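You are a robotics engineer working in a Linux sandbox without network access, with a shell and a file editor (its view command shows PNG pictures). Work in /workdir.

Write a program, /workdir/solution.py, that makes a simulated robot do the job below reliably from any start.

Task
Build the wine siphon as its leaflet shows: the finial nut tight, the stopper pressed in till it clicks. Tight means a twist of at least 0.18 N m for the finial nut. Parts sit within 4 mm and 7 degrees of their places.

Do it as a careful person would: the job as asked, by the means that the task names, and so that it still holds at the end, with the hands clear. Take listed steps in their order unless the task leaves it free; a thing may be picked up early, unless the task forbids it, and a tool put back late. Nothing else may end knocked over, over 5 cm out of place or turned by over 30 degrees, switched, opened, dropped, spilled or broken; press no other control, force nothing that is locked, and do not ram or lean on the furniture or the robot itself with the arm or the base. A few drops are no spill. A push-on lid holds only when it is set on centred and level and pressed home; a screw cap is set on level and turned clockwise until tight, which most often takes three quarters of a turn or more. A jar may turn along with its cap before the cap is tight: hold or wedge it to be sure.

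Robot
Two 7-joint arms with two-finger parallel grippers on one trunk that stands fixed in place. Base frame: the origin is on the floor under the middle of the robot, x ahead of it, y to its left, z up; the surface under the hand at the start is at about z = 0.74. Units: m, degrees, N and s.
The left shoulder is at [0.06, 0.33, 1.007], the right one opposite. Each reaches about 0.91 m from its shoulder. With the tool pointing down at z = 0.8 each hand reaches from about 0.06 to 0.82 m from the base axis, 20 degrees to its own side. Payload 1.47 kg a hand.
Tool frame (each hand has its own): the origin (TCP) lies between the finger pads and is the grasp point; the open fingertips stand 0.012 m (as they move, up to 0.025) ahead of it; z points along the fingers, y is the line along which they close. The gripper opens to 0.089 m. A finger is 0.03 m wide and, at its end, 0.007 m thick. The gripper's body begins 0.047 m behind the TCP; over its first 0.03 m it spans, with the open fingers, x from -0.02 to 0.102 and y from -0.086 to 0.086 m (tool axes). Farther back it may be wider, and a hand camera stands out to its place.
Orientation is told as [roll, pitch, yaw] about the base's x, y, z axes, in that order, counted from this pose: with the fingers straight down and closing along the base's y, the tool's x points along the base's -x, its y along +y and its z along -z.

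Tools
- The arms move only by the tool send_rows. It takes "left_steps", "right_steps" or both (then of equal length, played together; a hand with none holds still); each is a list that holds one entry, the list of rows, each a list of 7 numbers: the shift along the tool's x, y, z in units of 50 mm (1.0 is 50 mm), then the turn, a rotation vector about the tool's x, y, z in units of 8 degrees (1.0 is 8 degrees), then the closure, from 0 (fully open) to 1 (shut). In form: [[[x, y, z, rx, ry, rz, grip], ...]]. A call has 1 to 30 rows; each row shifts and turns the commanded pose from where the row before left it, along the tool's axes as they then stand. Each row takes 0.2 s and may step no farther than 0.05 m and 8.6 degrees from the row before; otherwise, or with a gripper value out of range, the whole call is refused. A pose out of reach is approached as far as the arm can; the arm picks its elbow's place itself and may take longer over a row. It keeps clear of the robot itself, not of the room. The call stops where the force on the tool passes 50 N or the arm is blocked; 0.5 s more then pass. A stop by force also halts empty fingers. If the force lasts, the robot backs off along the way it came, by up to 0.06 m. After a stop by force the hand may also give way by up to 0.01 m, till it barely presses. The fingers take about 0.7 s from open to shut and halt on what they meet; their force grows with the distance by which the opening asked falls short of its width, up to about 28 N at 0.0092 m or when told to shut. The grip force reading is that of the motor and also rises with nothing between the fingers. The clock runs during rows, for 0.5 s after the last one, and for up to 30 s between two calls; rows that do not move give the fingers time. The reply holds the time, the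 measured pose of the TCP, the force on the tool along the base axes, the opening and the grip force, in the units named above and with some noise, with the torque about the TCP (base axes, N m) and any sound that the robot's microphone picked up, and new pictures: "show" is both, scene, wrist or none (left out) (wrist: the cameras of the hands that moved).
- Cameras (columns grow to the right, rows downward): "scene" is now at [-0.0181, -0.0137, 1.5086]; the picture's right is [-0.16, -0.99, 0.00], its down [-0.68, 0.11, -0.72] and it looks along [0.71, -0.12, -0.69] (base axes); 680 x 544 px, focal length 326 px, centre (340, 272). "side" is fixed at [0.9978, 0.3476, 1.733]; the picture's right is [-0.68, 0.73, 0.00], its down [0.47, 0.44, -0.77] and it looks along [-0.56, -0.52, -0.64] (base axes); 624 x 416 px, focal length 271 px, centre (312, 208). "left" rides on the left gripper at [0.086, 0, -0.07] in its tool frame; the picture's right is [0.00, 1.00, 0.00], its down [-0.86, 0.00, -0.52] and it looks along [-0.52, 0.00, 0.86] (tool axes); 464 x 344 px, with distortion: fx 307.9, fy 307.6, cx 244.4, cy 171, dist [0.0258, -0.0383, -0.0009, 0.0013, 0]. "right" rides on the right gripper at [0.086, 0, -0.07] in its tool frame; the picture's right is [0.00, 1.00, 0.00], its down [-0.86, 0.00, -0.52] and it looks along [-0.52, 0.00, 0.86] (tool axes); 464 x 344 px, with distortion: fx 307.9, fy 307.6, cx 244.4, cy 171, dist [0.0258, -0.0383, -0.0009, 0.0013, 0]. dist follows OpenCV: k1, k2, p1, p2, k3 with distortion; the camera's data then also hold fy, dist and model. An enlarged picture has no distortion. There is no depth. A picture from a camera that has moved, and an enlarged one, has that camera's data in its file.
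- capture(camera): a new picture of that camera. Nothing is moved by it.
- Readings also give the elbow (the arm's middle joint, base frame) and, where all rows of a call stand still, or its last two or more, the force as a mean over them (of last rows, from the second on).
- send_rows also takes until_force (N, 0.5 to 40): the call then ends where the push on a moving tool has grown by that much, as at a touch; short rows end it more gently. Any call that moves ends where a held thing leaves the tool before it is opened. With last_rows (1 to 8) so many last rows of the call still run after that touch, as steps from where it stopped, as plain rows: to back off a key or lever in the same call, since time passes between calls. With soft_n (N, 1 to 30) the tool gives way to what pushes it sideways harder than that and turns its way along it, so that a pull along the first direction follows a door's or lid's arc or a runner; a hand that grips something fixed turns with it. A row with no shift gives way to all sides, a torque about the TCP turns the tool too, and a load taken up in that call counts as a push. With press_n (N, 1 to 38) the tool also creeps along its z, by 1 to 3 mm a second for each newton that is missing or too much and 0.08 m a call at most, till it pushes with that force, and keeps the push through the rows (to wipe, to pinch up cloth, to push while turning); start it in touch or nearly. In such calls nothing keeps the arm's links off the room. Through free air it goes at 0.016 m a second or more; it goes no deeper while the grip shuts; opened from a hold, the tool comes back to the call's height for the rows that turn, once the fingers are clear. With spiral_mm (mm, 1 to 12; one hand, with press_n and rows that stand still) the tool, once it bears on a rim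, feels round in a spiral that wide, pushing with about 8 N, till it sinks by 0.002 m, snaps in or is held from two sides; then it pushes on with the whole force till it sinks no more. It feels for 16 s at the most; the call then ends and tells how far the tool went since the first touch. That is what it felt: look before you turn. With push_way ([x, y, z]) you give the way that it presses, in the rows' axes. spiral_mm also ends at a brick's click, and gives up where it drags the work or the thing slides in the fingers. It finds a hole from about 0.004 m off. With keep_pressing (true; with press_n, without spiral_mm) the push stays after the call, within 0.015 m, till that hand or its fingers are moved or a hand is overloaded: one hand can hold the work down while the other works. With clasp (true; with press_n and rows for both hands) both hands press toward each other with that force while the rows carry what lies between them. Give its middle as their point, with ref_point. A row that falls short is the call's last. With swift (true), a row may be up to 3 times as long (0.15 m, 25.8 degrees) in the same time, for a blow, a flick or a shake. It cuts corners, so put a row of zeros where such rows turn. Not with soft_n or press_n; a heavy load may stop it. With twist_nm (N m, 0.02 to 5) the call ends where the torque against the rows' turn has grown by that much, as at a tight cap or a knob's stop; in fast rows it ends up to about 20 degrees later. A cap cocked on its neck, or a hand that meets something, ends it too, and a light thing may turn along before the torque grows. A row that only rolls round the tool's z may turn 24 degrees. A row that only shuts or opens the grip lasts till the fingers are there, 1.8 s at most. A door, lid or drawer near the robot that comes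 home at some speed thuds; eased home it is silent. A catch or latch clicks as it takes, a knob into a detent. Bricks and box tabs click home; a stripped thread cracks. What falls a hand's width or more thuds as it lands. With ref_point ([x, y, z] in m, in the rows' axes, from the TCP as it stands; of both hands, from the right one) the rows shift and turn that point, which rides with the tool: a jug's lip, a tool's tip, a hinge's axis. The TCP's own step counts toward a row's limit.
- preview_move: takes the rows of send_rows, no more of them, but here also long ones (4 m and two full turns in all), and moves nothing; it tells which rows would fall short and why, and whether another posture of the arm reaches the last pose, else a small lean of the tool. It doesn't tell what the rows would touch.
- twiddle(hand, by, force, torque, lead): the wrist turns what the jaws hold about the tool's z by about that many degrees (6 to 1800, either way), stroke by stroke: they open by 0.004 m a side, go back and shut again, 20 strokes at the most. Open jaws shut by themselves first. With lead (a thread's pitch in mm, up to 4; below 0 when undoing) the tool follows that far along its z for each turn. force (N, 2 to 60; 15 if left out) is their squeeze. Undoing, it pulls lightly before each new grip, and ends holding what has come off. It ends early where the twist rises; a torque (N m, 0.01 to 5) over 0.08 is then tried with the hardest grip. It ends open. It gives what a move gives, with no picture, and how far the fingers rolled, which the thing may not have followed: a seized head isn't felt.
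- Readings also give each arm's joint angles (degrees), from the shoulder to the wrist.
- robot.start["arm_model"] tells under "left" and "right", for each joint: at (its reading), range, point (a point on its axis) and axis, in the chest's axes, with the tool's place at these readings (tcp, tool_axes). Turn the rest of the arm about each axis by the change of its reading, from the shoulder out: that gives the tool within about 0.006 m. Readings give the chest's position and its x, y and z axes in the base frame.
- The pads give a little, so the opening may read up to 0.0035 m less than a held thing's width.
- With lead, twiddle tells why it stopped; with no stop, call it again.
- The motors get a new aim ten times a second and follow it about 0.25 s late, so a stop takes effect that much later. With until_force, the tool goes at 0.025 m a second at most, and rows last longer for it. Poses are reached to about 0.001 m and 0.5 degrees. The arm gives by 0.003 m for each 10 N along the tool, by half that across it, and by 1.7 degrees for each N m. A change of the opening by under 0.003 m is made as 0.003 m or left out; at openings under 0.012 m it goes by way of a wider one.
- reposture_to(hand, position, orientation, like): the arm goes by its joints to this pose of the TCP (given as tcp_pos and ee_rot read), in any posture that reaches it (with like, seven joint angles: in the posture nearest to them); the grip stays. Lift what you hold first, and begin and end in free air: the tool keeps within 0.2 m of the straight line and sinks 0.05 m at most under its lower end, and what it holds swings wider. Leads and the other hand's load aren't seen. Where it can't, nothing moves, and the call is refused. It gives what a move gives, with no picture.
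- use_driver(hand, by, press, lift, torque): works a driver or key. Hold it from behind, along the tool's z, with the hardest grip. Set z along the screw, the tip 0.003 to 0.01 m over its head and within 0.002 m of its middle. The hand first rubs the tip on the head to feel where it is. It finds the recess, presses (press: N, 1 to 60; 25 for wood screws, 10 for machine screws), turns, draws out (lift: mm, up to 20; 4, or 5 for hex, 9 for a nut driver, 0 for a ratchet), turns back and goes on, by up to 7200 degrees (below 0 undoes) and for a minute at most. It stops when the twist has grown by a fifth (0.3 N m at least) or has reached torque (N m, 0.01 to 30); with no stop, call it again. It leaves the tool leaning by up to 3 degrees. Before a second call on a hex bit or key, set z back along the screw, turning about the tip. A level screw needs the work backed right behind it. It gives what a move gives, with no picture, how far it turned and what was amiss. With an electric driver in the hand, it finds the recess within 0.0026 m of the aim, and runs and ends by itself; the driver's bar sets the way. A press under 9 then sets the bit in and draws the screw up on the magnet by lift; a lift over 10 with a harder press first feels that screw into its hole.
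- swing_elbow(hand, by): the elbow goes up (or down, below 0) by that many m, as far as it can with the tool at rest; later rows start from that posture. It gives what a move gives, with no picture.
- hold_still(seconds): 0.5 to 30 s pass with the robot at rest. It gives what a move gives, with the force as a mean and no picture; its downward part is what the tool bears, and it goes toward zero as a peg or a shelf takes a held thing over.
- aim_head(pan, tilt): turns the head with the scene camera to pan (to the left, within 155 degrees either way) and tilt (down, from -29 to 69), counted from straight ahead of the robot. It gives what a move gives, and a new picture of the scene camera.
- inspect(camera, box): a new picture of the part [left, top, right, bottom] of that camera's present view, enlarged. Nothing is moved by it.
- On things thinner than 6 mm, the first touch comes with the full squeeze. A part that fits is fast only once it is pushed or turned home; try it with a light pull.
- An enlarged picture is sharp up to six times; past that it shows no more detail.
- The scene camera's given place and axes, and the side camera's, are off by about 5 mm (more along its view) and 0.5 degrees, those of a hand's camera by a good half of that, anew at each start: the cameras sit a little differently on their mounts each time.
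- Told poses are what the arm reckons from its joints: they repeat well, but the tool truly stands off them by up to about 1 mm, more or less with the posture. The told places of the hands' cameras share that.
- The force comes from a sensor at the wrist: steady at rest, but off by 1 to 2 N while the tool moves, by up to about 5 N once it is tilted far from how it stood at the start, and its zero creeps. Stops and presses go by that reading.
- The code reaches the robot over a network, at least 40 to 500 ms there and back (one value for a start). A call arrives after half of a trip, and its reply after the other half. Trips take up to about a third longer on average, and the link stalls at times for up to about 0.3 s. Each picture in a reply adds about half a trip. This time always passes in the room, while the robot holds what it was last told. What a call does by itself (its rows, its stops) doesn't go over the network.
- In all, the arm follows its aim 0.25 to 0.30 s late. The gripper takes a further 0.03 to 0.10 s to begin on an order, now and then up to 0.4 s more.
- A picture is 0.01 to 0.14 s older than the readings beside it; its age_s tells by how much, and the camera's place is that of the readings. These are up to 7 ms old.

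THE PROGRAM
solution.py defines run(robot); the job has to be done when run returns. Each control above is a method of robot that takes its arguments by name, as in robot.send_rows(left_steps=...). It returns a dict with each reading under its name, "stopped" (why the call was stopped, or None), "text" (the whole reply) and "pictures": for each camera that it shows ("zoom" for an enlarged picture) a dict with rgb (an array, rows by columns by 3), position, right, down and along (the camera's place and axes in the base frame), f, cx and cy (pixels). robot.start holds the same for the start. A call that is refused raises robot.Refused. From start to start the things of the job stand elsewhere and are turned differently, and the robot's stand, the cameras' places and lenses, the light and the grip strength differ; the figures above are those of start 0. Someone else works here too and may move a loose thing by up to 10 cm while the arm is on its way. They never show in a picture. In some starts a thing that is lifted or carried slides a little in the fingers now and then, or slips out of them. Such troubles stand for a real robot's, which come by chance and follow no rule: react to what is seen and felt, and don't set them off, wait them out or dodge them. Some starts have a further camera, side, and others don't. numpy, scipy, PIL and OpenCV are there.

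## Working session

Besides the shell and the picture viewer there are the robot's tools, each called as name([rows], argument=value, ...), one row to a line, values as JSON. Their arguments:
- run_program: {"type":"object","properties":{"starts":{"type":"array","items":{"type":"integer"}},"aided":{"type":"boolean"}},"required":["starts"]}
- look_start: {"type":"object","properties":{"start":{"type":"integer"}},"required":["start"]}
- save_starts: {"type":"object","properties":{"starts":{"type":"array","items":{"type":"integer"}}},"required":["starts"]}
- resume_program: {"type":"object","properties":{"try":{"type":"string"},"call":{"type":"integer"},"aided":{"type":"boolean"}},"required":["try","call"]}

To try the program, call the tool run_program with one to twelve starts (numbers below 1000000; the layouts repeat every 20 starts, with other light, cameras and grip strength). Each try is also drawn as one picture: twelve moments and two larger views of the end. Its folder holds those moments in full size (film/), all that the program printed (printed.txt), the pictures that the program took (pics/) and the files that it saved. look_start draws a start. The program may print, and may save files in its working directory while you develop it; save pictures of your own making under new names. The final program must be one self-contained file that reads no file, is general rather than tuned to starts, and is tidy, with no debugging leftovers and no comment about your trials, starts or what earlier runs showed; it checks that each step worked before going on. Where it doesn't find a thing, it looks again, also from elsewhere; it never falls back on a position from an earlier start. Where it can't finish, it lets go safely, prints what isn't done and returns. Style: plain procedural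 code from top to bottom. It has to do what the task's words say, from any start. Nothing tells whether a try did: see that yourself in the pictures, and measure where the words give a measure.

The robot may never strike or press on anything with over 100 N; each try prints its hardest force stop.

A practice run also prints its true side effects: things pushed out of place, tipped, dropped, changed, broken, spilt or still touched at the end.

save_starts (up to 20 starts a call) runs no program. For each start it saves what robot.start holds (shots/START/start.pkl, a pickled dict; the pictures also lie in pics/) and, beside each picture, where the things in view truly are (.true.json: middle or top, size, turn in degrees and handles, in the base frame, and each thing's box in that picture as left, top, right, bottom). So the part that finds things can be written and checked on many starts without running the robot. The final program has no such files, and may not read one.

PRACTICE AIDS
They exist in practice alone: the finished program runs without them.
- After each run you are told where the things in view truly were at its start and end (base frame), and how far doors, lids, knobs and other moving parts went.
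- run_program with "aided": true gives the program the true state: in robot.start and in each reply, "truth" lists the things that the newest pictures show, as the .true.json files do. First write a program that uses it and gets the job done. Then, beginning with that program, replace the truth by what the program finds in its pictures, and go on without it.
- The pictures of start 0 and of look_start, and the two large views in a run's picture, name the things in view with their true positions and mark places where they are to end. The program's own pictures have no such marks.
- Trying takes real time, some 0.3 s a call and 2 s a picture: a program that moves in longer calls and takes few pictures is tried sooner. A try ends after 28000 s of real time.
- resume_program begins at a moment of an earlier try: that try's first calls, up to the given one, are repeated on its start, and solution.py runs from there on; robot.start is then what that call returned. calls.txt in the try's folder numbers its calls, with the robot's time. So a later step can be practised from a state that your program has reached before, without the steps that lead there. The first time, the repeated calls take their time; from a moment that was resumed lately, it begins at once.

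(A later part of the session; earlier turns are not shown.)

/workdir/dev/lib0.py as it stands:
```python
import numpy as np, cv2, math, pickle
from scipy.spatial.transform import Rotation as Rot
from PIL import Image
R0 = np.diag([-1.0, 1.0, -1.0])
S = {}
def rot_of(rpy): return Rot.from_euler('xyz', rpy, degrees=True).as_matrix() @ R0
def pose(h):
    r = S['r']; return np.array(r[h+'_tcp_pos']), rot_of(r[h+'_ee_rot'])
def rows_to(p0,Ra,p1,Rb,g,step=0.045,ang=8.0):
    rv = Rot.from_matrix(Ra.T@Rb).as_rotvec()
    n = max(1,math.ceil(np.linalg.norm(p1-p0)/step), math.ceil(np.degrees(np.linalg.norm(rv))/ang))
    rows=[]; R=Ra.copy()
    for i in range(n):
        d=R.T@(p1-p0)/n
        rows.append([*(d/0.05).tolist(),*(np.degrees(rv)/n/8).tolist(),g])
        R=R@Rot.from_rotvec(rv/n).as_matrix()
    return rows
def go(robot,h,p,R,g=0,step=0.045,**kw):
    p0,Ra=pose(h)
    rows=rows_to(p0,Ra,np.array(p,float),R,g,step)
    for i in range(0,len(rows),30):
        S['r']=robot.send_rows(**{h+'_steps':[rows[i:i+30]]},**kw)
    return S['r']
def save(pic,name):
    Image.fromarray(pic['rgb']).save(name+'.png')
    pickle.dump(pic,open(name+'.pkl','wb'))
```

run_program(starts=[0])

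```text
start 0: the program ran to its end; ended at 6 s after 8 calls; force stops 0; side effects: none; picture: runs/002_start0/film.png
truly, at the start (base frame, m): copper drip dish middle [0.495, -0.07, 0.747], turned -24.0 degrees; stoneware tasting cup middle [0.498, 0.073, 0.764], turned 38.0 degrees; square iron post middle [0.633, 0.108, 0.813], turned -96.0 degrees; ring arm middle [0.644, -0.285, 0.746], turned 11.0 degrees; iron vine leaf middle [0.508, -0.331, 0.746], turned 18.0 degrees; cork ring middle [0.671, -0.467, 0.749], turned -94.0 degrees; siphon flask middle [0.65, 0.282, 0.823], turned 84.0 degrees; ice tube middle [0.642, 0.202, 0.786], turned 84.0 degrees; finial nut middle [0.503, -0.183, 0.753], turned -90.0 degrees; tube stopper middle [0.637, 0.156, 0.757], turned 84.0 degrees; parts holder middle [0.642, 0.2, 0.768], turned -96.0 degrees; siphon foot middle [0.63, -0.09, 0.768], turned -90.0 degrees; tap leaflet middle [0.811, 0.13, 0.873], turned 90.0 degrees
truly, at the end (base frame, m): copper drip dish middle [0.495, -0.07, 0.747], turned -24.0 degrees; stoneware tasting cup middle [0.498, 0.073, 0.764], turned 38.0 degrees; square iron post middle [0.633, 0.108, 0.813], turned -96.0 degrees; ring arm middle [0.644, -0.285, 0.746], turned 11.0 degrees; iron vine leaf middle [0.508, -0.331, 0.746], turned 18.0 degrees; cork ring middle [0.671, -0.467, 0.749], turned -94.0 degrees; siphon flask middle [0.65, 0.282, 0.823], turned 84.0 degrees; ice tube middle [0.642, 0.202, 0.786], turned 84.0 degrees; finial nut middle [0.503, -0.183, 0.753], turned -90.0 degrees; tube stopper middle [0.637, 0.156, 0.757], turned 84.0 degrees; basket pin middle [0.685, -0.62, 0.769], turned 90.0 degrees; basket pin middle [0.685, -0.67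, 0.769], turned 90.0 degrees
time: 2.8
left_tcp_pos: [0.4471, 0.1194, 1.0013]
left_ee_rot: [0.2, 0.2, -0.2]
left_wrist_force: [-0.1, 0.0, 0.1]
left_torque: [0.0, -0.01, 0.0]
left_finger_gap: 0.0888
left_gripper_force: 0.1
left_joint angles: [40.7, -6.6, -11.5, 118.3, -1.5, 68.5, -150.4]
left_elbow: [0.0798, 0.3269, 1.3039]
right_tcp_pos: [0.3504, -0.5491, 1.0504]
right_ee_rot: [0.0, 0.0, 0.1]
right_wrist_force: [0.0, 0.0, -0.1]
right_torque: [-0.01, 0.03, 0.01]
right_finger_gap: 0.0888
right_gripper_force: 0.0
right_joint angles: [57.1, -66.5, -52.7, 120.2, -49.5, 106.3, -168.8]
right_elbow: [-0.0439, -0.5681, 1.153]
right joints allow a turn about the tool's z of: [360.0, -30.0]
chest position: [-0.0001, -0.0001, 1.007]
chest axes: [[1.0, 0.0, 0.0], [0.0, 1.0, 0.0], [0.0, 0.0, 1.0]]
head pan, tilt: [-9.3, 43.6]
taken
dict_keys(['stopped', 'text', 'taken', 'pictures'])
4.53 times; it has an f, cx and cy of its own
{'position': array([-0.0181, -0.0138,  1.5086]), 'right': array([-0.1611, -0.9869,  0.    ]), 'down': array([-0.6809,  0.1112, -0.7239]), 'along': array([ 0.7145, -0.1166, -0.6899]), 'f': 1478.1, 'cx': 68.0, 'cy': 439.7, 'age_s': 0.019, 'rgb': (544, 680, 3)}
```

```bash
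cd /workdir; ls -R runs/002_start0; cat runs/002_start0/calls.txt
```

```text
runs/002_start0:
calls.txt
film
film.png
pics
printed.txt
solution.py

runs/002_start0/film:
00_0s.png
01_0s.png
02_5s.png
03_5s.png
04_5s.png
05_5s.png
06_5s.png
07_5s.png
08_5s.png
09_5s.png
10_6s.png
11_6s.png

runs/002_start0/pics:
000_left.json
000_left.png
000_right.json
000_right.png
000_scene.json
000_scene.png
000_side.json
000_side.png
004_scene.json
004_scene.png
005_zoom.json
005_zoom.png
006_zoom.json
006_zoom.png
007_zoom.json
007_zoom.png
008_zoom.json
008_zoom.png
009_zoom.json
009_zoom.png
1 2.8 s send_rows
2 5.2 s send_rows
3 5.3 s capture
4 5.4 s inspect
5 5.5 s inspect
6 5.6 s inspect
7 5.7 s inspect
8 5.8 s inspect
```

View /workdir/runs/002_start0/pics/005_zoom.png

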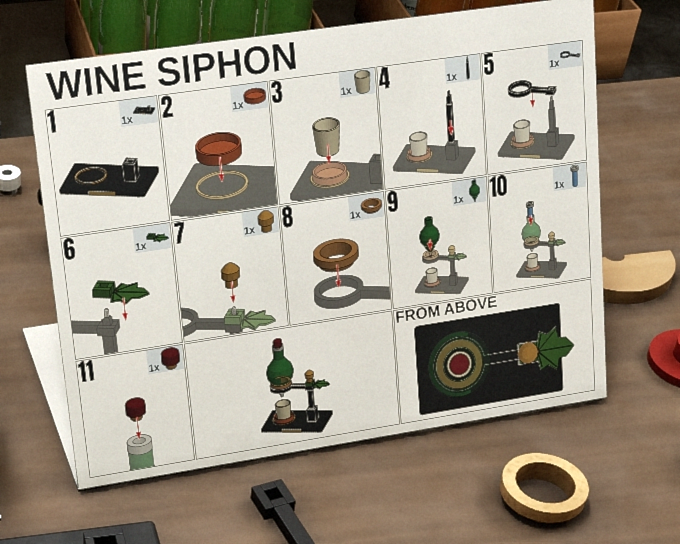

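View /workdir/runs/002_start0/pics/007_zoom.png

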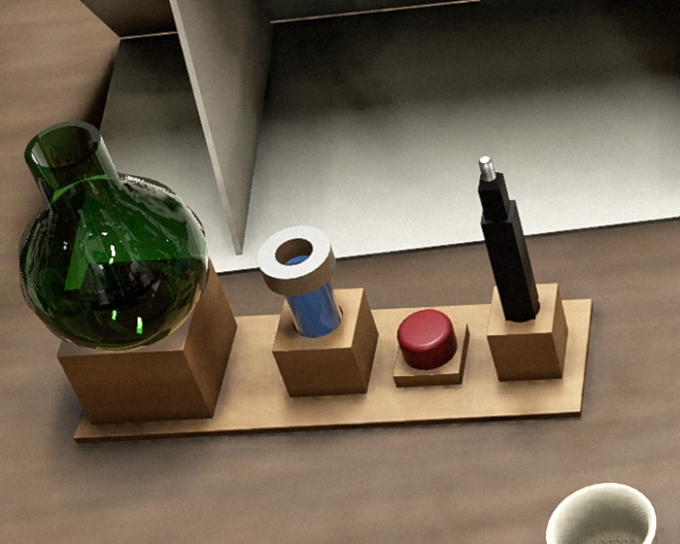

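View /workdir/runs/002_start0/pics/008_zoom.png

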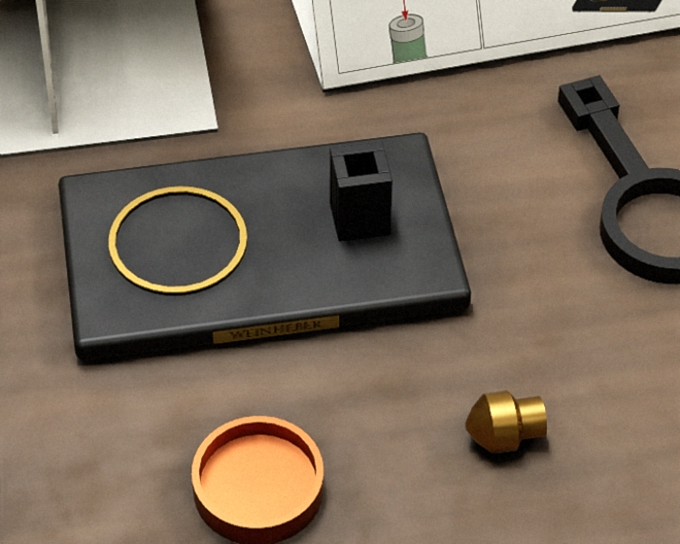

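View /workdir/runs/002_start0/pics/009_zoom.png

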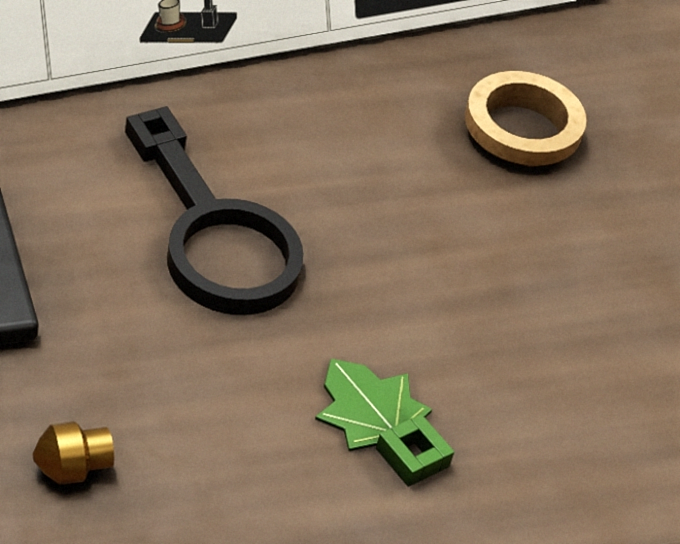

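View /workdir/runs/002_start0/film.png

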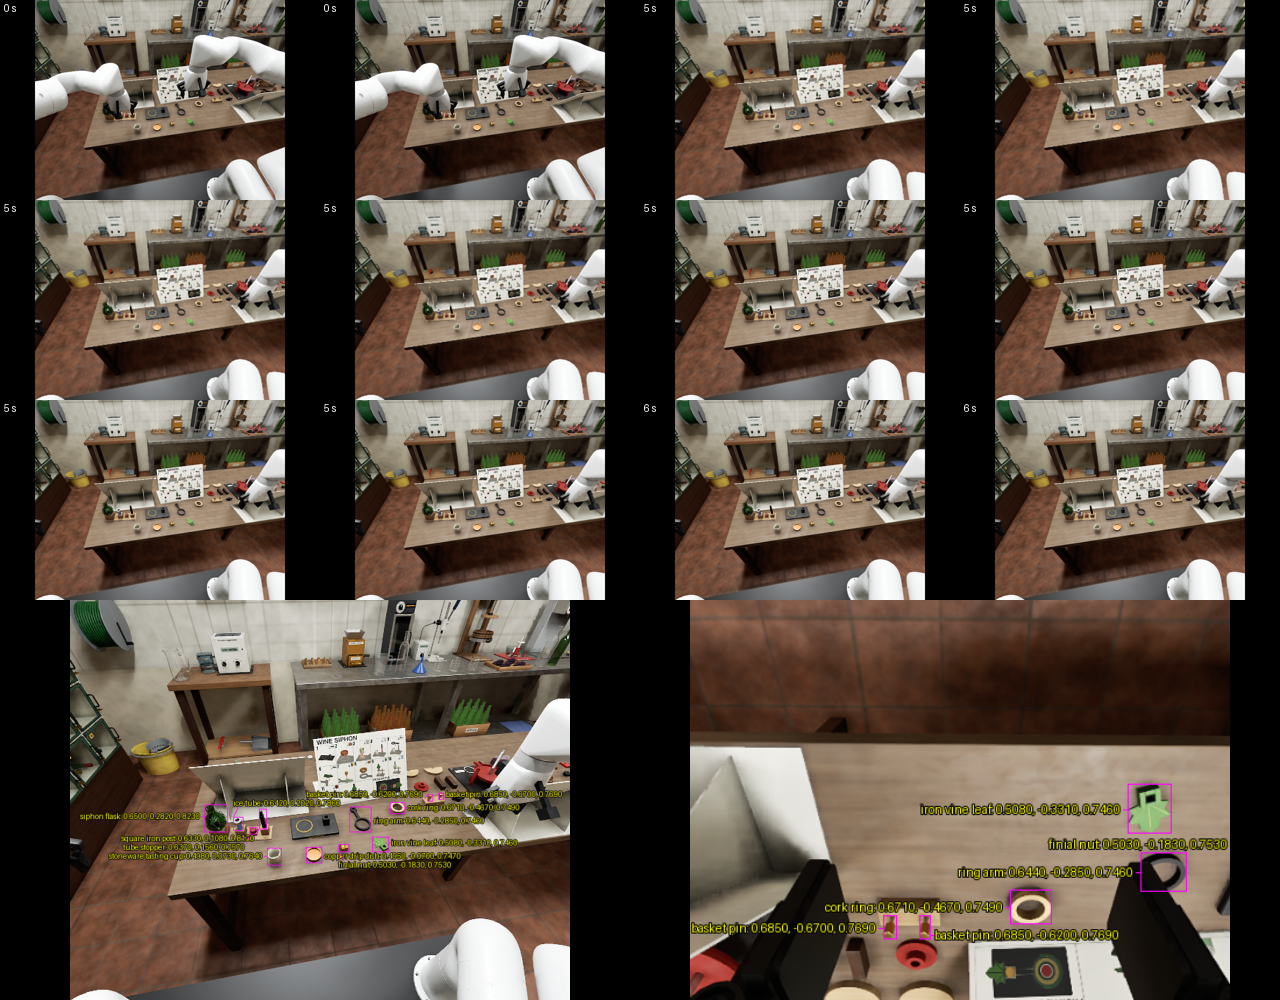

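```bash
cd /workdir; cat >> dev/lib0.py <<'EOF'
CAM_P=np.array([0.086,0,-0.07])
CAM_A=math.degrees(math.atan2(0.5179,0.8555))
def proj(pic,P):
    d=np.atleast_2d(P)-pic['position']
    z=d@pic['along']; return np.stack([pic['cx']+pic['f']*(d@pic['right'])/z, pic['cy']+pic.get('fy',pic['f'])*(d@pic['down'])/z],-1)
def look(robot,h,target,dist,tilt,yaw=0,g=0,up=0):
    """tilt: the view's angle from straight down, toward the heading yaw"""
    R=rot_of([0,-(tilt-CAM_A),yaw])
    a=math.radians(CAM_A+up)
    along=R@np.array([-math.sin(a),0,math.cos(a)])
    cam=np.array(target)-along*dist
    r=go(robot,h,cam-R@CAM_P,R,g)
    p,_=pose(h)
    if np.linalg.norm(p-(cam-R@CAM_P))>0.003 or r['stopped']: print('SHORT',p,cam-R@CAM_P,r['stopped'])
    return r
def zoom(robot,h,target,size,name):
    p,R=pose(h); a=math.radians(CAM_A)
    pic=dict(position=p+R@CAM_P,along=R@np.array([-math.sin(a),0,math.cos(a)]),right=R@np.array([0,1.,0]),down=R@np.array([-math.cos(a),0,-math.sin(a)]),f=307.9,cx=244.4,cy=171.)
    u,v=proj(pic,target)[0]; w=size/np.linalg.norm(np.array(target)-pic['position'])*307.9/2
    w=max(w,29); hh=w; ww=w*464/344
    box=[int(max(0,u-ww)),int(max(0,v-hh)),int(min(464,u+ww)),int(min(344,v+hh))]
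    r=robot.inspect(camera=h,box=box); save(r['pictures']['zoom'],name); print(name,box,r['text'],r['pictures']['zoom']['rgb'].shape)
    return r
EOF
cat dev/lib0.py > solution.py; cat >> solution.py <<'EOF'
def run(robot):
    S['r']=robot.start
    print(robot.start['truth'])
    r=go(robot,'left',[0.35,0.35,1.05],R0)
    look(robot,'right',[0.86,-0.34,0.87],0.36,65,0,up=5)
    r=robot.capture(camera='right'); save(r['pictures']['right'],'leaf_all'); print(r.get('truth'))
    k=0
    for v in (20,110,200):
        for u in (60,180,300):
            r=robot.inspect(camera='right',box=[u,v,u+135,v+100]); save(r['pictures']['zoom'],f'lf{k}'); k+=1
    print(r['text'], r['pictures']['zoom']['rgb'].shape)
EOF
```

```text
(no output)
```

run_program(starts=[0], aided=true)

```text
start 0: the program ran to its end; ended at 7 s after 12 calls; force stops 0; side effects: none; picture: runs/003_start0/film.png
truly, at the start (base frame, m): copper drip dish middle [0.495, -0.07, 0.747], turned -24.0 degrees; stoneware tasting cup middle [0.498, 0.073, 0.764], turned 38.0 degrees; square iron post middle [0.633, 0.108, 0.813], turned -96.0 degrees; ring arm middle [0.644, -0.285, 0.746], turned 11.0 degrees; iron vine leaf middle [0.508, -0.331, 0.746], turned 18.0 degrees; cork ring middle [0.671, -0.467, 0.749], turned -94.0 degrees; siphon flask middle [0.65, 0.282, 0.823], turned 84.0 degrees; ice tube middle [0.642, 0.202, 0.786], turned 84.0 degrees; finial nut middle [0.503, -0.183, 0.753], turned -90.0 degrees; tube stopper middle [0.637, 0.156, 0.757], turned 84.0 degrees; parts holder middle [0.642, 0.2, 0.768], turned -96.0 degrees; siphon foot middle [0.63, -0.09, 0.768], turned -90.0 degrees; tap leaflet middle [0.811, 0.13, 0.873], turned 90.0 degrees
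truly, at the end (base frame, m): copper drip dish middle [0.495, -0.07, 0.747], turned -24.0 degrees; stoneware tasting cup middle [0.498, 0.073, 0.764], turned 38.0 degrees; square iron post middle [0.633, 0.108, 0.813], turned -96.0 degrees; ring arm middle [0.644, -0.285, 0.746], turned 11.0 degrees; iron vine leaf middle [0.508, -0.331, 0.746], turned 18.0 degrees; cork ring middle [0.671, -0.467, 0.749], turned -94.0 degrees; siphon flask middle [0.65, 0.282, 0.823], turned 84.0 degrees; ice tube middle [0.642, 0.202, 0.786], turned 84.0 degrees; finial nut middle [0.503, -0.183, 0.753], turned -90.0 degrees; tube stopper middle [0.637, 0.156, 0.757], turned 84.0 degrees; siphon leaflet middle [0.844, -0.341, 0.873], turned -86.0 degrees; siphon foot middle [0.63, -0.09, 0.768], turned -90.0 degrees; basket pin middle [0.685, -0.62, 0.769], turned 90.0 degrees; pin block middle [0.685, -0.645, 0.751], turned 90.0 degrees; basket pin middle [0.685, -0.67, 0.769], turned 90.0 degrees; thrust plate middle [0.795, -0.645, 0.751], turned 90.0 degrees
796]}, {'name': 'tap leaflet', 'centre': [0.811, 0.13, 0.873], 'size': [0.42, 0.193, 0.265], 'yaw': 90.0, 'tilt': 0, 'foot_top_z': [0.74, 1.005]}]
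[{'name': 'copper drip dish', 'centre': [0.495, -0.07, 0.747], 'size': [0.058, 0.058, 0.014], 'yaw': -24.0, 'tilt': 0, 'foot_top_z': [0.74, 0.754]}, {'name': 'stoneware tasting cup', 'centre': [0.498, 0.073, 0.764], 'size': [0.046, 0.046, 0.048], 'yaw': 38.0, 'tilt': 0, 'foot_top_z': [0.74, 0.788]}, {'name': 'square iron post', 'centre': [0.633, 0.108, 0.813], 'size': [0.014, 0.014, 0.135], 'yaw': -96.0, 'tilt': 0, 'foot_top_z': [0.745, 0.88]}, {'name': 'ring arm', 'centre': [0.644, -0.285, 0.746], 'size': [0.135, 0.066, 0.012], 'yaw': 11.0, 'tilt': 0, 'foot_top_z': [0.74, 0.752]}, {'name': 'iron vine leaf', 'centre': [0.508, -0.331, 0.746], 'size': [0.074, 0.054, 0.012], 'yaw': 18.0, 'tilt': 0, 'foot_top_z': [0.74, 0.752]}, {'name': 'cork ring', 'centre': [0.671, -0.467, 0.749], 'size': [0.06, 0.06, 0.018], 'yaw': -94.0, 'tilt': 0, 'foot_top_z': [0.74, 0.758]}, {'name': 'siphon flask', 'centre': [0.65, 0.282, 0.823], 'size': [0.08, 0.076, 0.154], 'yaw': 84.0, 'tilt': 0, 'foot_top_z': [0.746, 0.9]}, {'name': 'ice tube', 'centre': [0.642, 0.202, 0.786], 'size': [0.032, 0.03, 0.082], 'yaw': 84.0, 'tilt': 0, 'foot_top_z': [0.745, 0.827]}, {'name': 'finial nut', 'centre': [0.503, -0.183, 0.753], 'size': [0.027, 0.027, 0.035], 'yaw': -90.0, 'tilt': 90, 'foot_top_z': [0.74, 0.767]}, {'name': 'tube stopper', 'centre': [0.637, 0.156, 0.757], 'size': [0.026, 0.026, 0.025], 'yaw': 84.0, 'tilt': 0, 'foot_top_z': [0.745, 0.77]}, {'name': 'siphon leaflet', 'centre': [0.844, -0.341, 0.873], 'size': [0.42, 0.193, 0.265], 'yaw': -86.0, 'tilt': 0, 'foot_top_z': [0.74, 1.005]}, {'name': 'siphon foot', 'centre': [0.63, -0.09, 0.768], 'size': [0.19, 0.11, 0.056], 'yaw': -90.0, 'tilt': 0, 'foot_top_z': [0.74, 0.796]}, {'name': 'basket pin', 'centre': [0.685, -0.62, 0.769], 'size': [0.014, 0.014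, 0.05], 'yaw': 90.0, 'tilt': 0, 'foot_top_z': [0.744, 0.794]}, {'name': 'pin block', 'centre': [0.685, -0.645, 0.751], 'size': [0.09, 0.036, 0.022], 'yaw': 90.0, 'tilt': 0, 'foot_top_z': [0.74, 0.762]}, {'name': 'basket pin', 'centre': [0.685, -0.67, 0.769], 'size': [0.014, 0.014, 0.05], 'yaw': 90.0, 'tilt': 0, 'foot_top_z': [0.744, 0.794]}, {'name': 'thrust plate', 'centre': [0.795, -0.645, 0.751], 'size': [0.068, 0.065, 0.022], 'yaw': 90.0, 'tilt': 0, 'foot_top_z': [0.74, 0.762]}]
3.45 times; it has an f, cx and cy of its own (348, 464, 3)
```

```bash
cd /workdir; ls runs/003_start0; cat > dev/mont.py <<'EOF'
import sys
from PIL import Image
out=sys.argv[1]; cols=int(sys.argv[2]); fs=sys.argv[3:]
rot=0; sc=1
while fs[0].startswith('-'):
    a=fs.pop(0)
    if a=='-r': rot=180
    if a.startswith('-s'): sc=float(a[2:])
ims=[Image.open(f).convert('RGB').rotate(rot) for f in fs]
if sc!=1: ims=[i.resize((int(i.width*sc),int(i.height*sc)),Image.LANCZOS) for i in ims]
w=max(i.width for i in ims); h=max(i.height for i in ims)
W=Image.new('RGB',(w*cols,h*((len(ims)+cols-1)//cols)))
for k,i in enumerate(ims): W.paste(i,((k%cols)*w,(k//cols)*h))
W.save(out)
EOF
cd runs/003_start0; python3 ../../dev/mont.py /tmp/a.png 3 -r lf8.png lf7.png lf6.png lf5.png lf4.png lf3.png lf2.png lf1.png lf0.png
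```

```text
calls.txt
film
film.png
leaf_all.pkl
leaf_all.png
lf0.pkl
lf0.png
lf1.pkl
lf1.png
lf2.pkl
lf2.png
lf3.pkl
lf3.png
lf4.pkl
lf4.png
lf5.pkl
lf5.png
lf6.pkl
lf6.png
lf7.pkl
lf7.png
lf8.pkl
lf8.png
pics
printed.txt
solution.py
```

View /tmp/a.png

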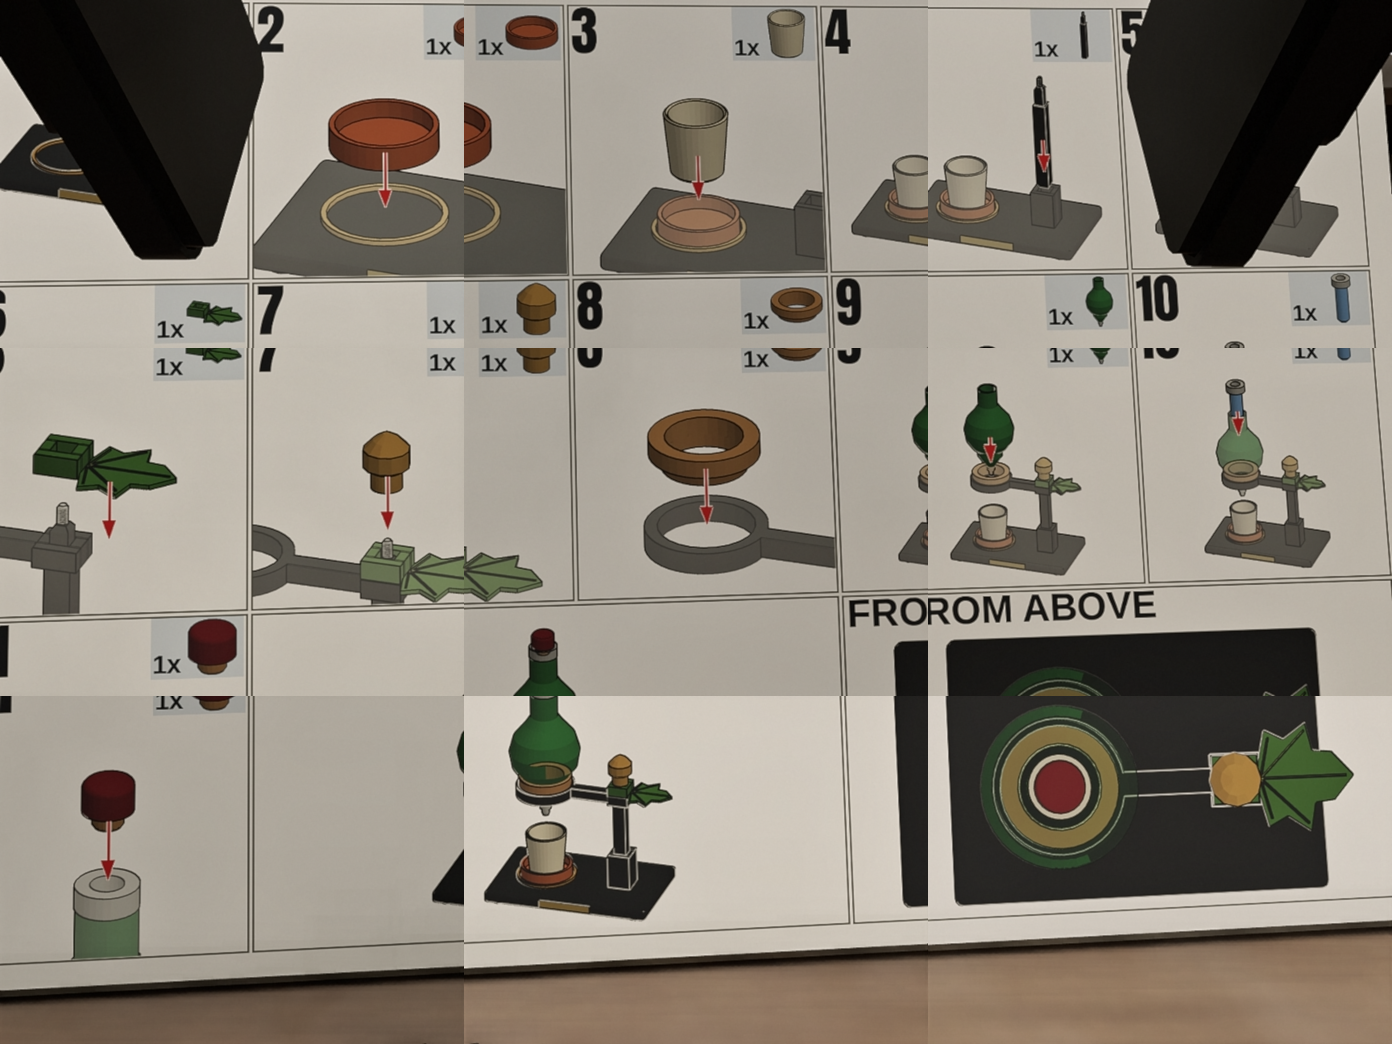

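```bash
cd /workdir; python3 dev/mont.py /tmp/a.png 5 -s0.75 $(for i in $(seq 0 19); do echo shots/$i/pics/000_right.png; done); python3 dev/mont.py /tmp/b.png 5 -s0.75 $(for i in $(seq 0 19); do echo shots/$i/pics/000_left.png; done)
```

```text
(no output)
```

View /tmp/a.png

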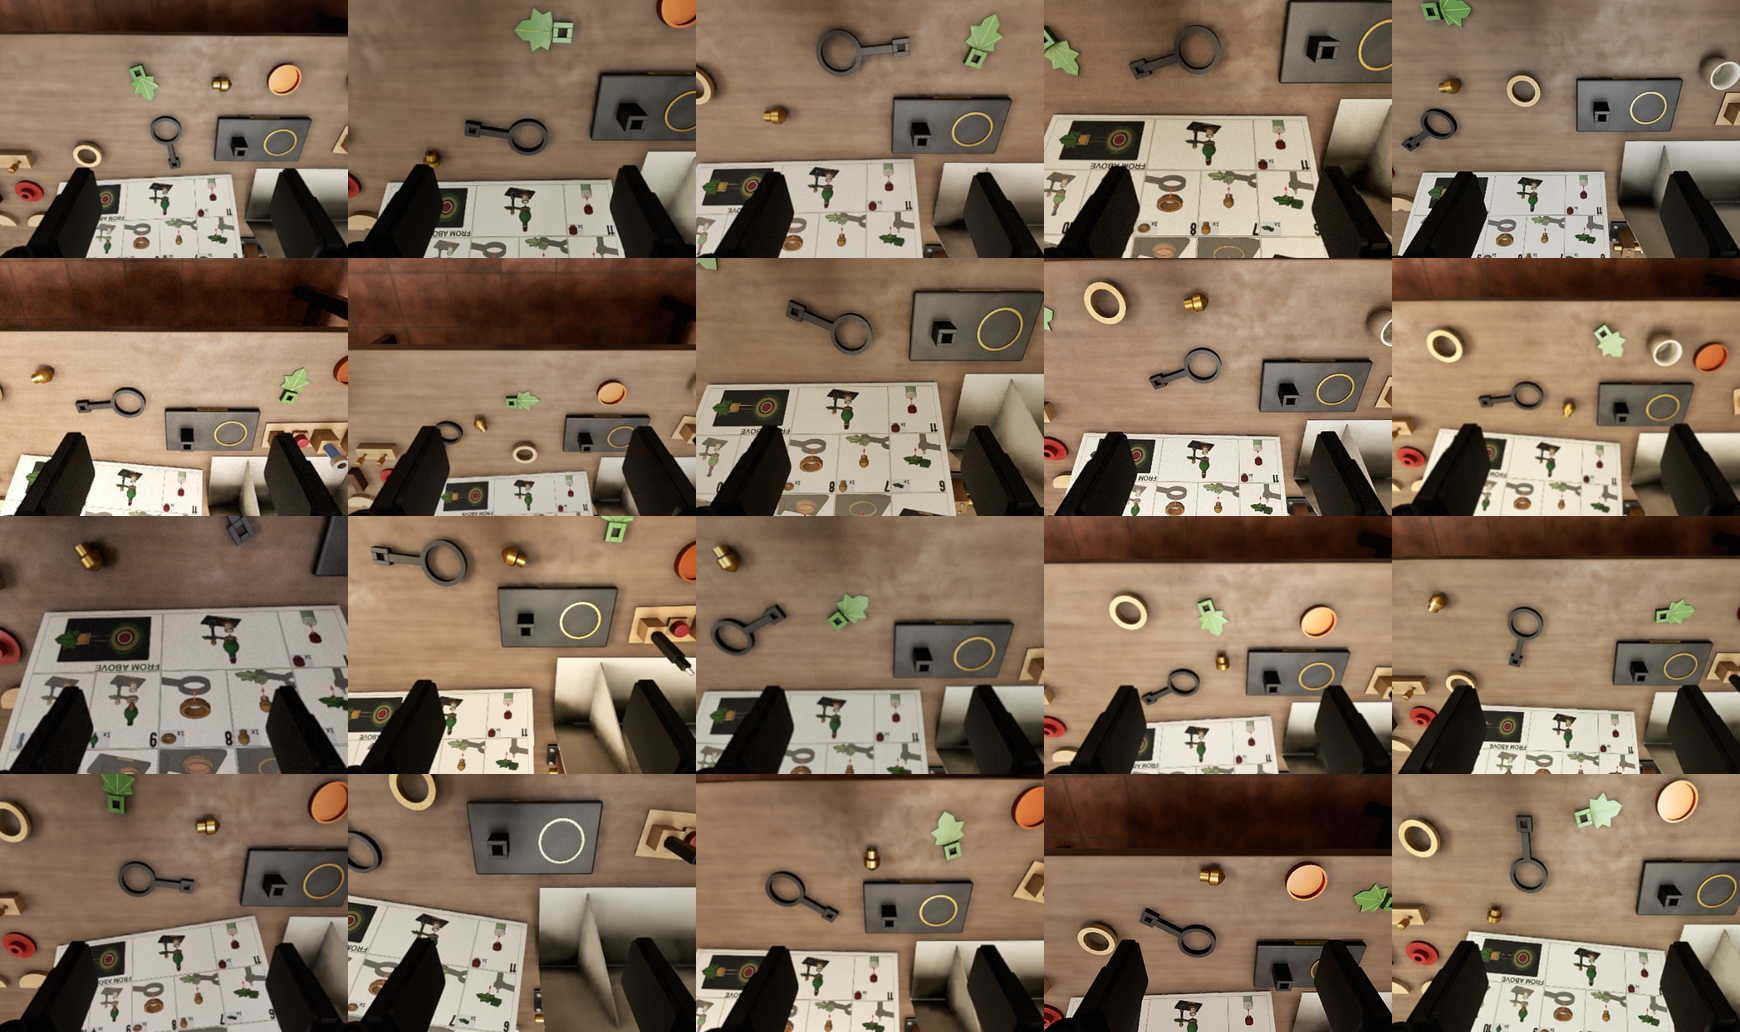

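View /tmp/b.png

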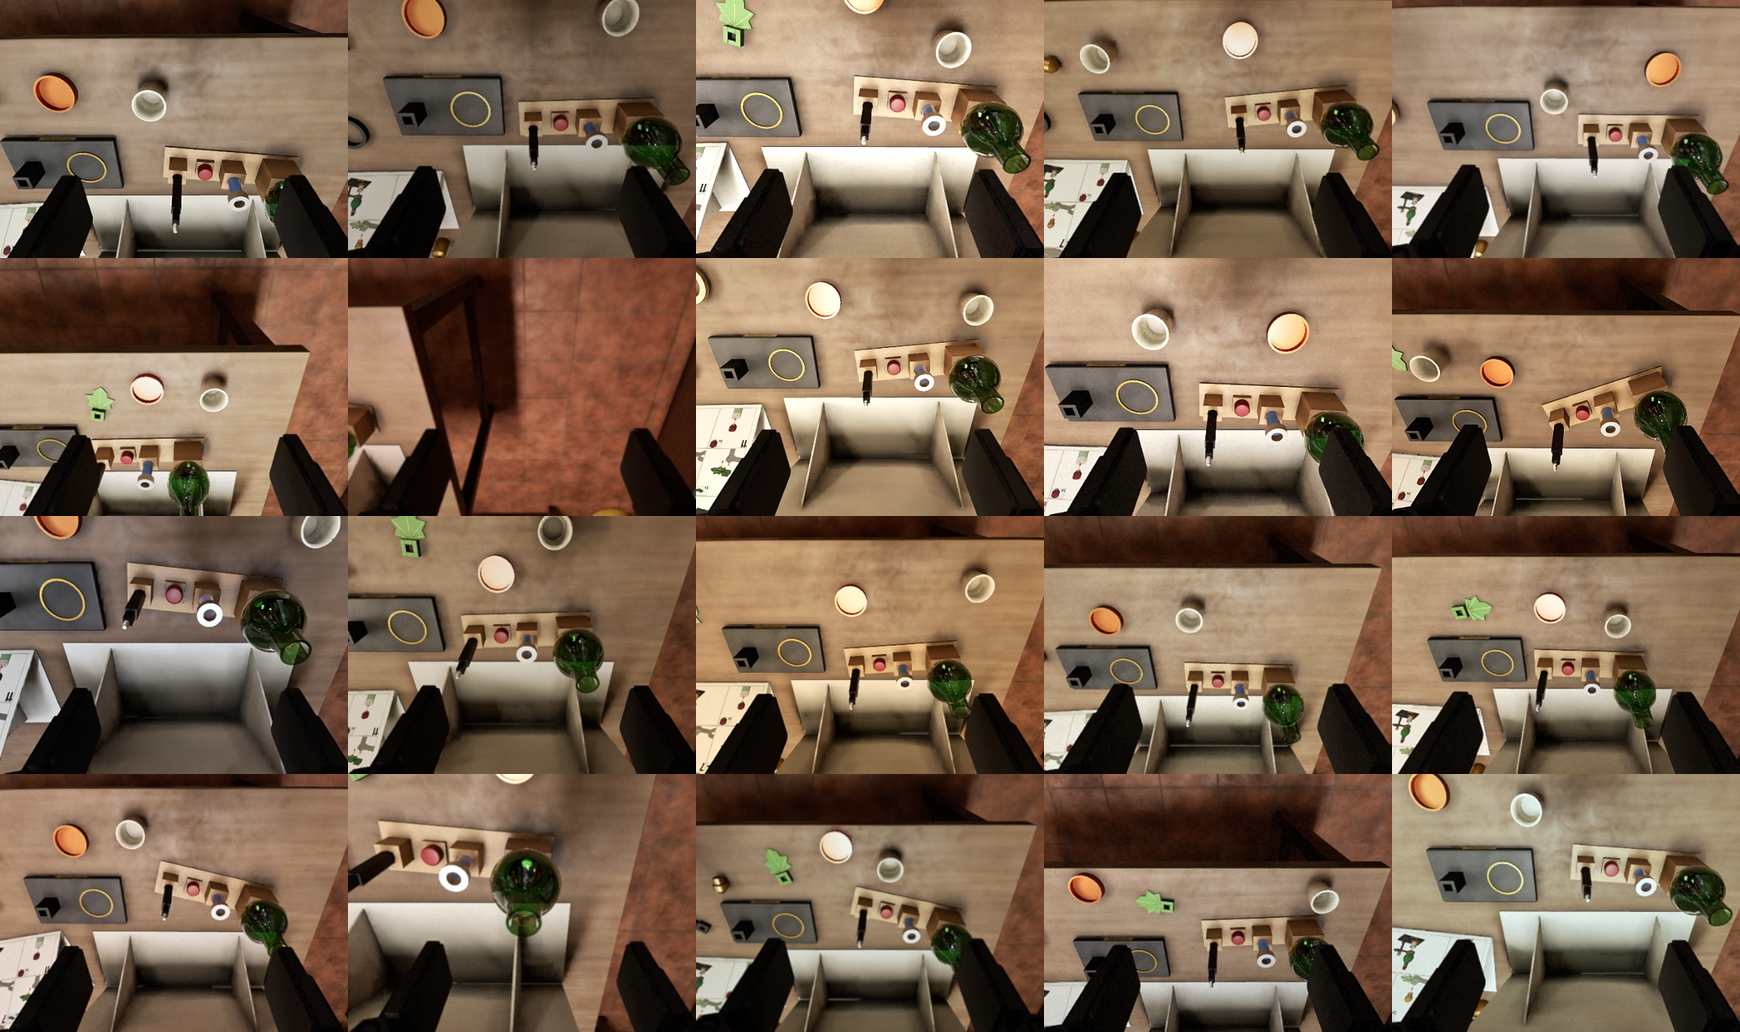

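```bash
cd /workdir; cat > dev/lib1.py <<'EOF'
import numpy as np, cv2, math, pickle
from scipy.spatial.transform import Rotation as Rot
from PIL import Image
R0 = np.diag([-1.0, 1.0, -1.0])
S = {}
CAM_P=np.array([0.086,0,-0.07])
CAM_A=math.degrees(math.atan2(0.5179,0.8555))
def rot_of(rpy): return Rot.from_euler('xyz', rpy, degrees=True).as_matrix() @ R0
def Rz(a): return Rot.from_euler('z',a,degrees=True).as_matrix()
def Ry(a): return Rot.from_euler('y',a,degrees=True).as_matrix()
def tool(yaw,pitch=0):
    """pitch>0: fingers lean along heading yaw (camera side down)"""
    return Rz(yaw)@Ry(-pitch)@R0
def pose(h):
    r = S['r']; return np.array(r[h+'_tcp_pos']), rot_of(r[h+'_ee_rot'])
def init(robot):
    S['r']=robot.start; S['robot']=robot; S['yp']={'left':(0,0),'right':(0,0)}; S['g']={'left':0,'right':0}
def go(h,p,yaw,pitch=0,g=None,step=0.045,still=0,**kw):
    robot=S['robot']; p0,Ra=pose(h); p=np.array(p,float); y0,t0=S['yp'][h]
    if g is not None: S['g'][h]=g
    g=S['g'][h]
    n=max(1,math.ceil(np.linalg.norm(p-p0)/step),math.ceil(math.hypot(yaw-y0,pitch-t0)/7.5))
    rows=[]; pc,Rc=p0,Ra
    for i in range(1,n+1):
        pn=p0+(p-p0)*i/n; Rn=tool(y0+(yaw-y0)*i/n,t0+(pitch-t0)*i/n)
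        rv=np.degrees(Rot.from_matrix(Rc.T@Rn).as_rotvec())
        if np.linalg.norm(rv)>8.5: rv*=8.5/np.linalg.norm(rv); Rn=Rc@Rot.from_rotvec(np.radians(rv)).as_matrix()
        rows.append([*(Rc.T@(pn-pc)/0.05).tolist(),*(rv/8).tolist(),g]); pc,Rc=pn,Rn
    rows+=[[0,0,0,0,0,0,g]]*still
    for i in range(0,len(rows),30):
        S['r']=robot.send_rows(**{h+'_steps':[rows[i:i+30]]},**kw)
    S['yp'][h]=(yaw,pitch)
    q,R=pose(h); e=np.degrees(Rot.from_matrix(R.T@tool(yaw,pitch)).magnitude())
    if np.linalg.norm(q-p)>0.002 or S['r']['stopped'] or e>1: print('SHORT',h,p,q,round(e,1),S['r']['stopped'],S['r'][h+'_joint angles'])
    return S['r']
def save(pic,name,h=None):
    Image.fromarray(pic['rgb']).save(name+'.png')
    pic=dict(pic)
    if h: pic['tool']=pose(h); pic['joints']=S['r'][h+'_joint angles']; pic['hand']=h
    pickle.dump(pic,open(name+'.pkl','wb'))
def proj(pic,P):
    d=np.atleast_2d(P)-pic['position']
    z=d@pic['along']; return np.stack([pic['cx']+pic['f']*(d@pic['right'])/z, pic['cy']+pic.get('fy',pic['f'])*(d@pic['down'])/z],-1)
def look(h,target,dist,tilt,yaw=0,up=0):
    R=tool(yaw,tilt-CAM_A)
    a=math.radians(CAM_A+up)
    along=R@np.array([-math.sin(a),0,math.cos(a)])
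    cam=np.array(target)-along*dist
    return go(h,cam-R@CAM_P,yaw,tilt-CAM_A,still=2)
def zoom(h,target,size,name):
    robot=S['robot']
    p,R=pose(h); a=math.radians(CAM_A)
    pic=dict(position=p+R@CAM_P,along=R@np.array([-math.sin(a),0,math.cos(a)]),right=R@np.array([0,1.,0]),down=R@np.array([-math.cos(a),0,-math.sin(a)]),f=307.9,cx=244.4,cy=171.)
    u,v=proj(pic,target)[0]; w=size/np.linalg.norm(np.array(target)-pic['position'])*307.9/2
    w=max(w,29); hh=w; ww=w
    box=[int(max(0,u-ww)),int(max(0,v-hh)),int(min(464,u+ww)),int(min(344,v+hh))]
    r=robot.inspect(camera=h,box=box); save(r['pictures']['zoom'],name,h); print(name,box,r['text'][:10],r['pictures']['zoom']['rgb'].shape,S['r'][h+'_joint angles'])
    return r
def truth(name,r=None):
    for t in (r or S['robot'].start)['truth']:
        if t['name']==name: return t
EOF
cat dev/lib1.py > solution.py; cat >> solution.py <<'EOF'
def run(robot):
    init(robot)
    T={t['name']:np.array(t['centre']) for t in robot.start['truth']}
    go('left',[0.35,0.4,1.05],0)
    h='right'
    foot=np.array([0.53,-0.09,0.756])
    k=0
    for yaw,tilt,d in [(0,15,0.26),(0,45,0.26),(-90,10,0.26),(-90,45,0.26),(-180,10,0.26),(-270,10,0.26),(-270,40,0.26),(-180,0,0.26),(-90,0,0.26),(0,0,0.26)]:
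        look(h,foot,d,tilt,yaw)
        zoom(h,foot,0.22,f'foot{k}'); zoom(h,foot+[0,0.04,0],0.09,f'ring{k}'); zoom(h,foot+[0,-0.045,0.025],0.07,f'sock{k}'); k+=1
    for n,s in [('ring arm',0.15),('iron vine leaf',0.09),('cork ring',0.08),('finial nut',0.05)]:
        k=0
        for yaw,tilt in [(-10,0),(-10,55),(-100,55),(-100,0)]:
            look(h,T[n],0.22,tilt,yaw); zoom(h,T[n],s,n.split()[-1]+'_%d'%k); k+=1
    go('right',[0.35,-0.45,1.05],-20)
    h='left'
    k=0
    for yaw,tilt,d in [(0,15,0.26),(0,45,0.26),(90,10,0.26),(180,10,0.26),(270,10,0.26),(180,0,0.26),(90,0,0.26),(0,0,0.26)]:
        look(h,foot,d,tilt,yaw)
        zoom(h,foot,0.22,f'Lfoot{k}'); zoom(h,foot+[0,0.04,0],0.09,f'Lring{k}'); zoom(h,foot+[0,-0.045,0.025],0.07,f'Lsock{k}'); k+=1
    for n,s in [('copper drip dish',0.08),('stoneware tasting cup',0.08),('square iron post',0.16),('tube stopper',0.05),('ice tube',0.11),('siphon flask',0.18),('parts holder',0.28)]:
        k=0
        for yaw,tilt in [(10,0),(10,30),(10,55)]:
            look(h,T[n],0.27 if T[n][0]>0.45 else 0.22,tilt,yaw); zoom(h,T[n],s,n.split()[-1]+'_%d'%k)
            if 'post' in n: zoom(h,T[n]+[0,0,0.05],0.05,'ptop_%d'%k)
            k+=1
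EOF
```

```text
(no output)
```

run_program(starts=[2], aided=true)

```text
start 2: the program ran to its end; ended at 194 s after 151 calls; force stops 0; side effects: none; picture: runs/004_start2/film.png
truly, at the start (base frame, m): copper drip dish middle [0.354, 0.126, 0.747], turned 99.0 degrees; stoneware tasting cup middle [0.424, 0.245, 0.764], turned 48.0 degrees; square iron post middle [0.51, 0.129, 0.813], turned -95.0 degrees; ring arm middle [0.403, -0.231, 0.746], turned 96.0 degrees; iron vine leaf middle [0.389, -0.059, 0.746], turned 163.0 degrees; cork ring middle [0.454, -0.498, 0.749], turned 151.0 degrees; siphon flask middle [0.524, 0.303, 0.823], turned 85.0 degrees; ice tube middle [0.517, 0.223, 0.786], turned 85.0 degrees; finial nut middle [0.508, -0.378, 0.753], turned -90.0 degrees; tube stopper middle [0.514, 0.176, 0.757], turned 85.0 degrees; parts holder middle [0.517, 0.221, 0.768], turned -95.0 degrees; siphon foot middle [0.53, -0.09, 0.768], turned -90.0 degrees; tap leaflet middle [0.711, 0.13, 0.873], turned 90.0 degrees; siphon leaflet middle [0.707, -0.348, 0.873], turned -88.0 degrees
truly, at the end (base frame, m): copper drip dish middle [0.354, 0.126, 0.747], turned 99.0 degrees; stoneware tasting cup middle [0.424, 0.245, 0.764], turned 48.0 degrees; square iron post middle [0.51, 0.129, 0.813], turned -95.0 degrees; ring arm middle [0.403, -0.231, 0.746], turned 96.0 degrees; iron vine leaf middle [0.389, -0.059, 0.746], turned 163.0 degrees; cork ring middle [0.454, -0.498, 0.749], turned 151.0 degrees; siphon flask middle [0.524, 0.303, 0.823], turned 85.0 degrees; ice tube middle [0.517, 0.223, 0.786], turned 85.0 degrees; finial nut middle [0.508, -0.378, 0.753], turned -90.0 degrees; tube stopper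 middle [0.514, 0.176, 0.757], turned 85.0 degrees; parts holder middle [0.517, 0.221, 0.768], turned -95.0 degrees; tap leaflet middle [0.715, 0.136, 0.873], turned 90.0 degrees; siphon foot middle [0.53, -0.09, 0.768], turned -90.0 degrees; basket pin middle [0.585, -0.62, 0.769], turned 90.0 degrees; basket pin middle [0.585, -0.67, 0.769], turned 90.0 degrees; pin block middle [0.585, -0.645, 0.751], turned 90.0 degrees
, 238, 200] 3.82 times (348, 464, 3) [31.2, 70.1, -13.3, 18.7, 38.3, 109.6, -122.0]
dish_0 [187, 115, 300, 227] 3.11 times (348, 464, 3) [38.7, 13.5, -17.9, 118.9, 19.5, 77.0, -159.3]
dish_1 [188, 114, 300, 226] 3.11 times (348, 464, 3) [48.7, -15.9, -11.6, 151.1, -3.1, 45.3, -130.2]
dish_2 [188, 115, 300, 227] 3.11 times (348, 464, 3) [40.8, -25.8, 13.5, 167.7, -31.1, 30.1, -90.6]
cup_0 [188, 116, 299, 227] 3.13 times (348, 464, 3) [34.3, 20.8, -31.6, 107.7, 16.8, 86.1, -174.2]
cup_1 [188, 115, 300, 227] 3.11 times (348, 464, 3) [41.1, -16.8, -26.2, 147.3, -9.4, 49.4, -147.7]
cup_2 [188, 114, 300, 226] 3.11 times (348, 464, 3) [26.4, -35.6, -6.5, 173.5, -37.8, 25.7, -117.7]
post_0 [152, 78, 335, 261] 1.90 times (348, 464, 3) [28.5, 38.8, -22.5, 62.6, 24.1, 110.6, -160.6]
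ptop_0 [209, 135, 279, 205] 4.97 times (348, 464, 3) [28.5, 38.8, -22.5, 62.6, 24.1, 110.6, -160.6]
post_1 [154, 80, 335, 262] 1.91 times (348, 464, 3) [49.7, -2.9, -22.1, 118.3, -0.2, 65.5, -142.3]
ptop_1 [211, 171, 278, 238] 5.19 times (348, 464, 3) [49.7, -2.9, -22.1, 118.3, -0.2, 65.5, -142.3]
post_2 [154, 80, 336, 262] 1.91 times (348, 464, 3) [51.4, -20.6, -10.8, 147.3, -33.7, 42.3, -106.2]
ptop_2 [213, 192, 276, 255] 5.53 times (348, 464, 3) [51.4, -20.6, -10.8, 147.3, -33.7, 42.3, -106.2]
stopper_0 [213, 141, 271, 199] 5.99 times (348, 464, 3) [29.6, 38.6, -27.9, 73.2, 24.0, 102.8, -168.4]
stopper_1 [217, 142, 275, 200] 5.99 times (348, 464, 3) [54.7, -2.8, -32.6, 127.7, -0.9, 55.7, -147.4]
stopper_2 [214, 141, 272, 199] 5.99 times (348, 464, 3) [46.4, -18.9, -15.6, 155.9, -43.2, 30.8, -103.4]
tube_0 [182, 107, 307, 232] 2.79 times (348, 464, 3) [30.7, 39.0, -37.0, 70.9, 25.6, 108.1, -175.0]
tube_1 [180, 109, 306, 234] 2.78 times (348, 464, 3) [56.6, -8.6, -39.4, 127.1, -5.7, 61.0, -149.7]
tube_2 [180, 108, 306, 233] 2.78 times (348, 464, 3) [46.4, -29.4, -21.9, 158.2, -43.2, 37.0, -112.1]
flask_0 [143, 67, 349, 272] 1.70 times (348, 464, 3) [10.0, 36.4, -17.2, 63.3, 13.1, 112.9, -175.3]
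flask_1 [140, 69, 345, 274] 1.70 times (348, 464, 3) [21.6, -10.5, -15.7, 124.5, -3.0, 66.9, -162.4]
flask_2 [141, 68, 347, 274] 1.69 times (348, 464, 3) [16.1, -37.6, -5.6, 160.5, -20.0, 36.1, -145.0]
holder_0 [85, 10, 404, 329] 1.09 times (348, 464, 3) [16.5, 34.7, -13.5, 74.5, 14.7, 101.7, -167.9]
holder_1 [84, 13, 402, 331] 1.09 times (348, 464, 3) [28.2, -5.3, -12.0, 128.5, -0.7, 58.2, -153.5]
holder_2 [83, 10, 403, 330] 1.09 times (348, 464, 3) [23.3, -24.9, 0.7, 160.8, -29.5, 27.0, -121.2]
```

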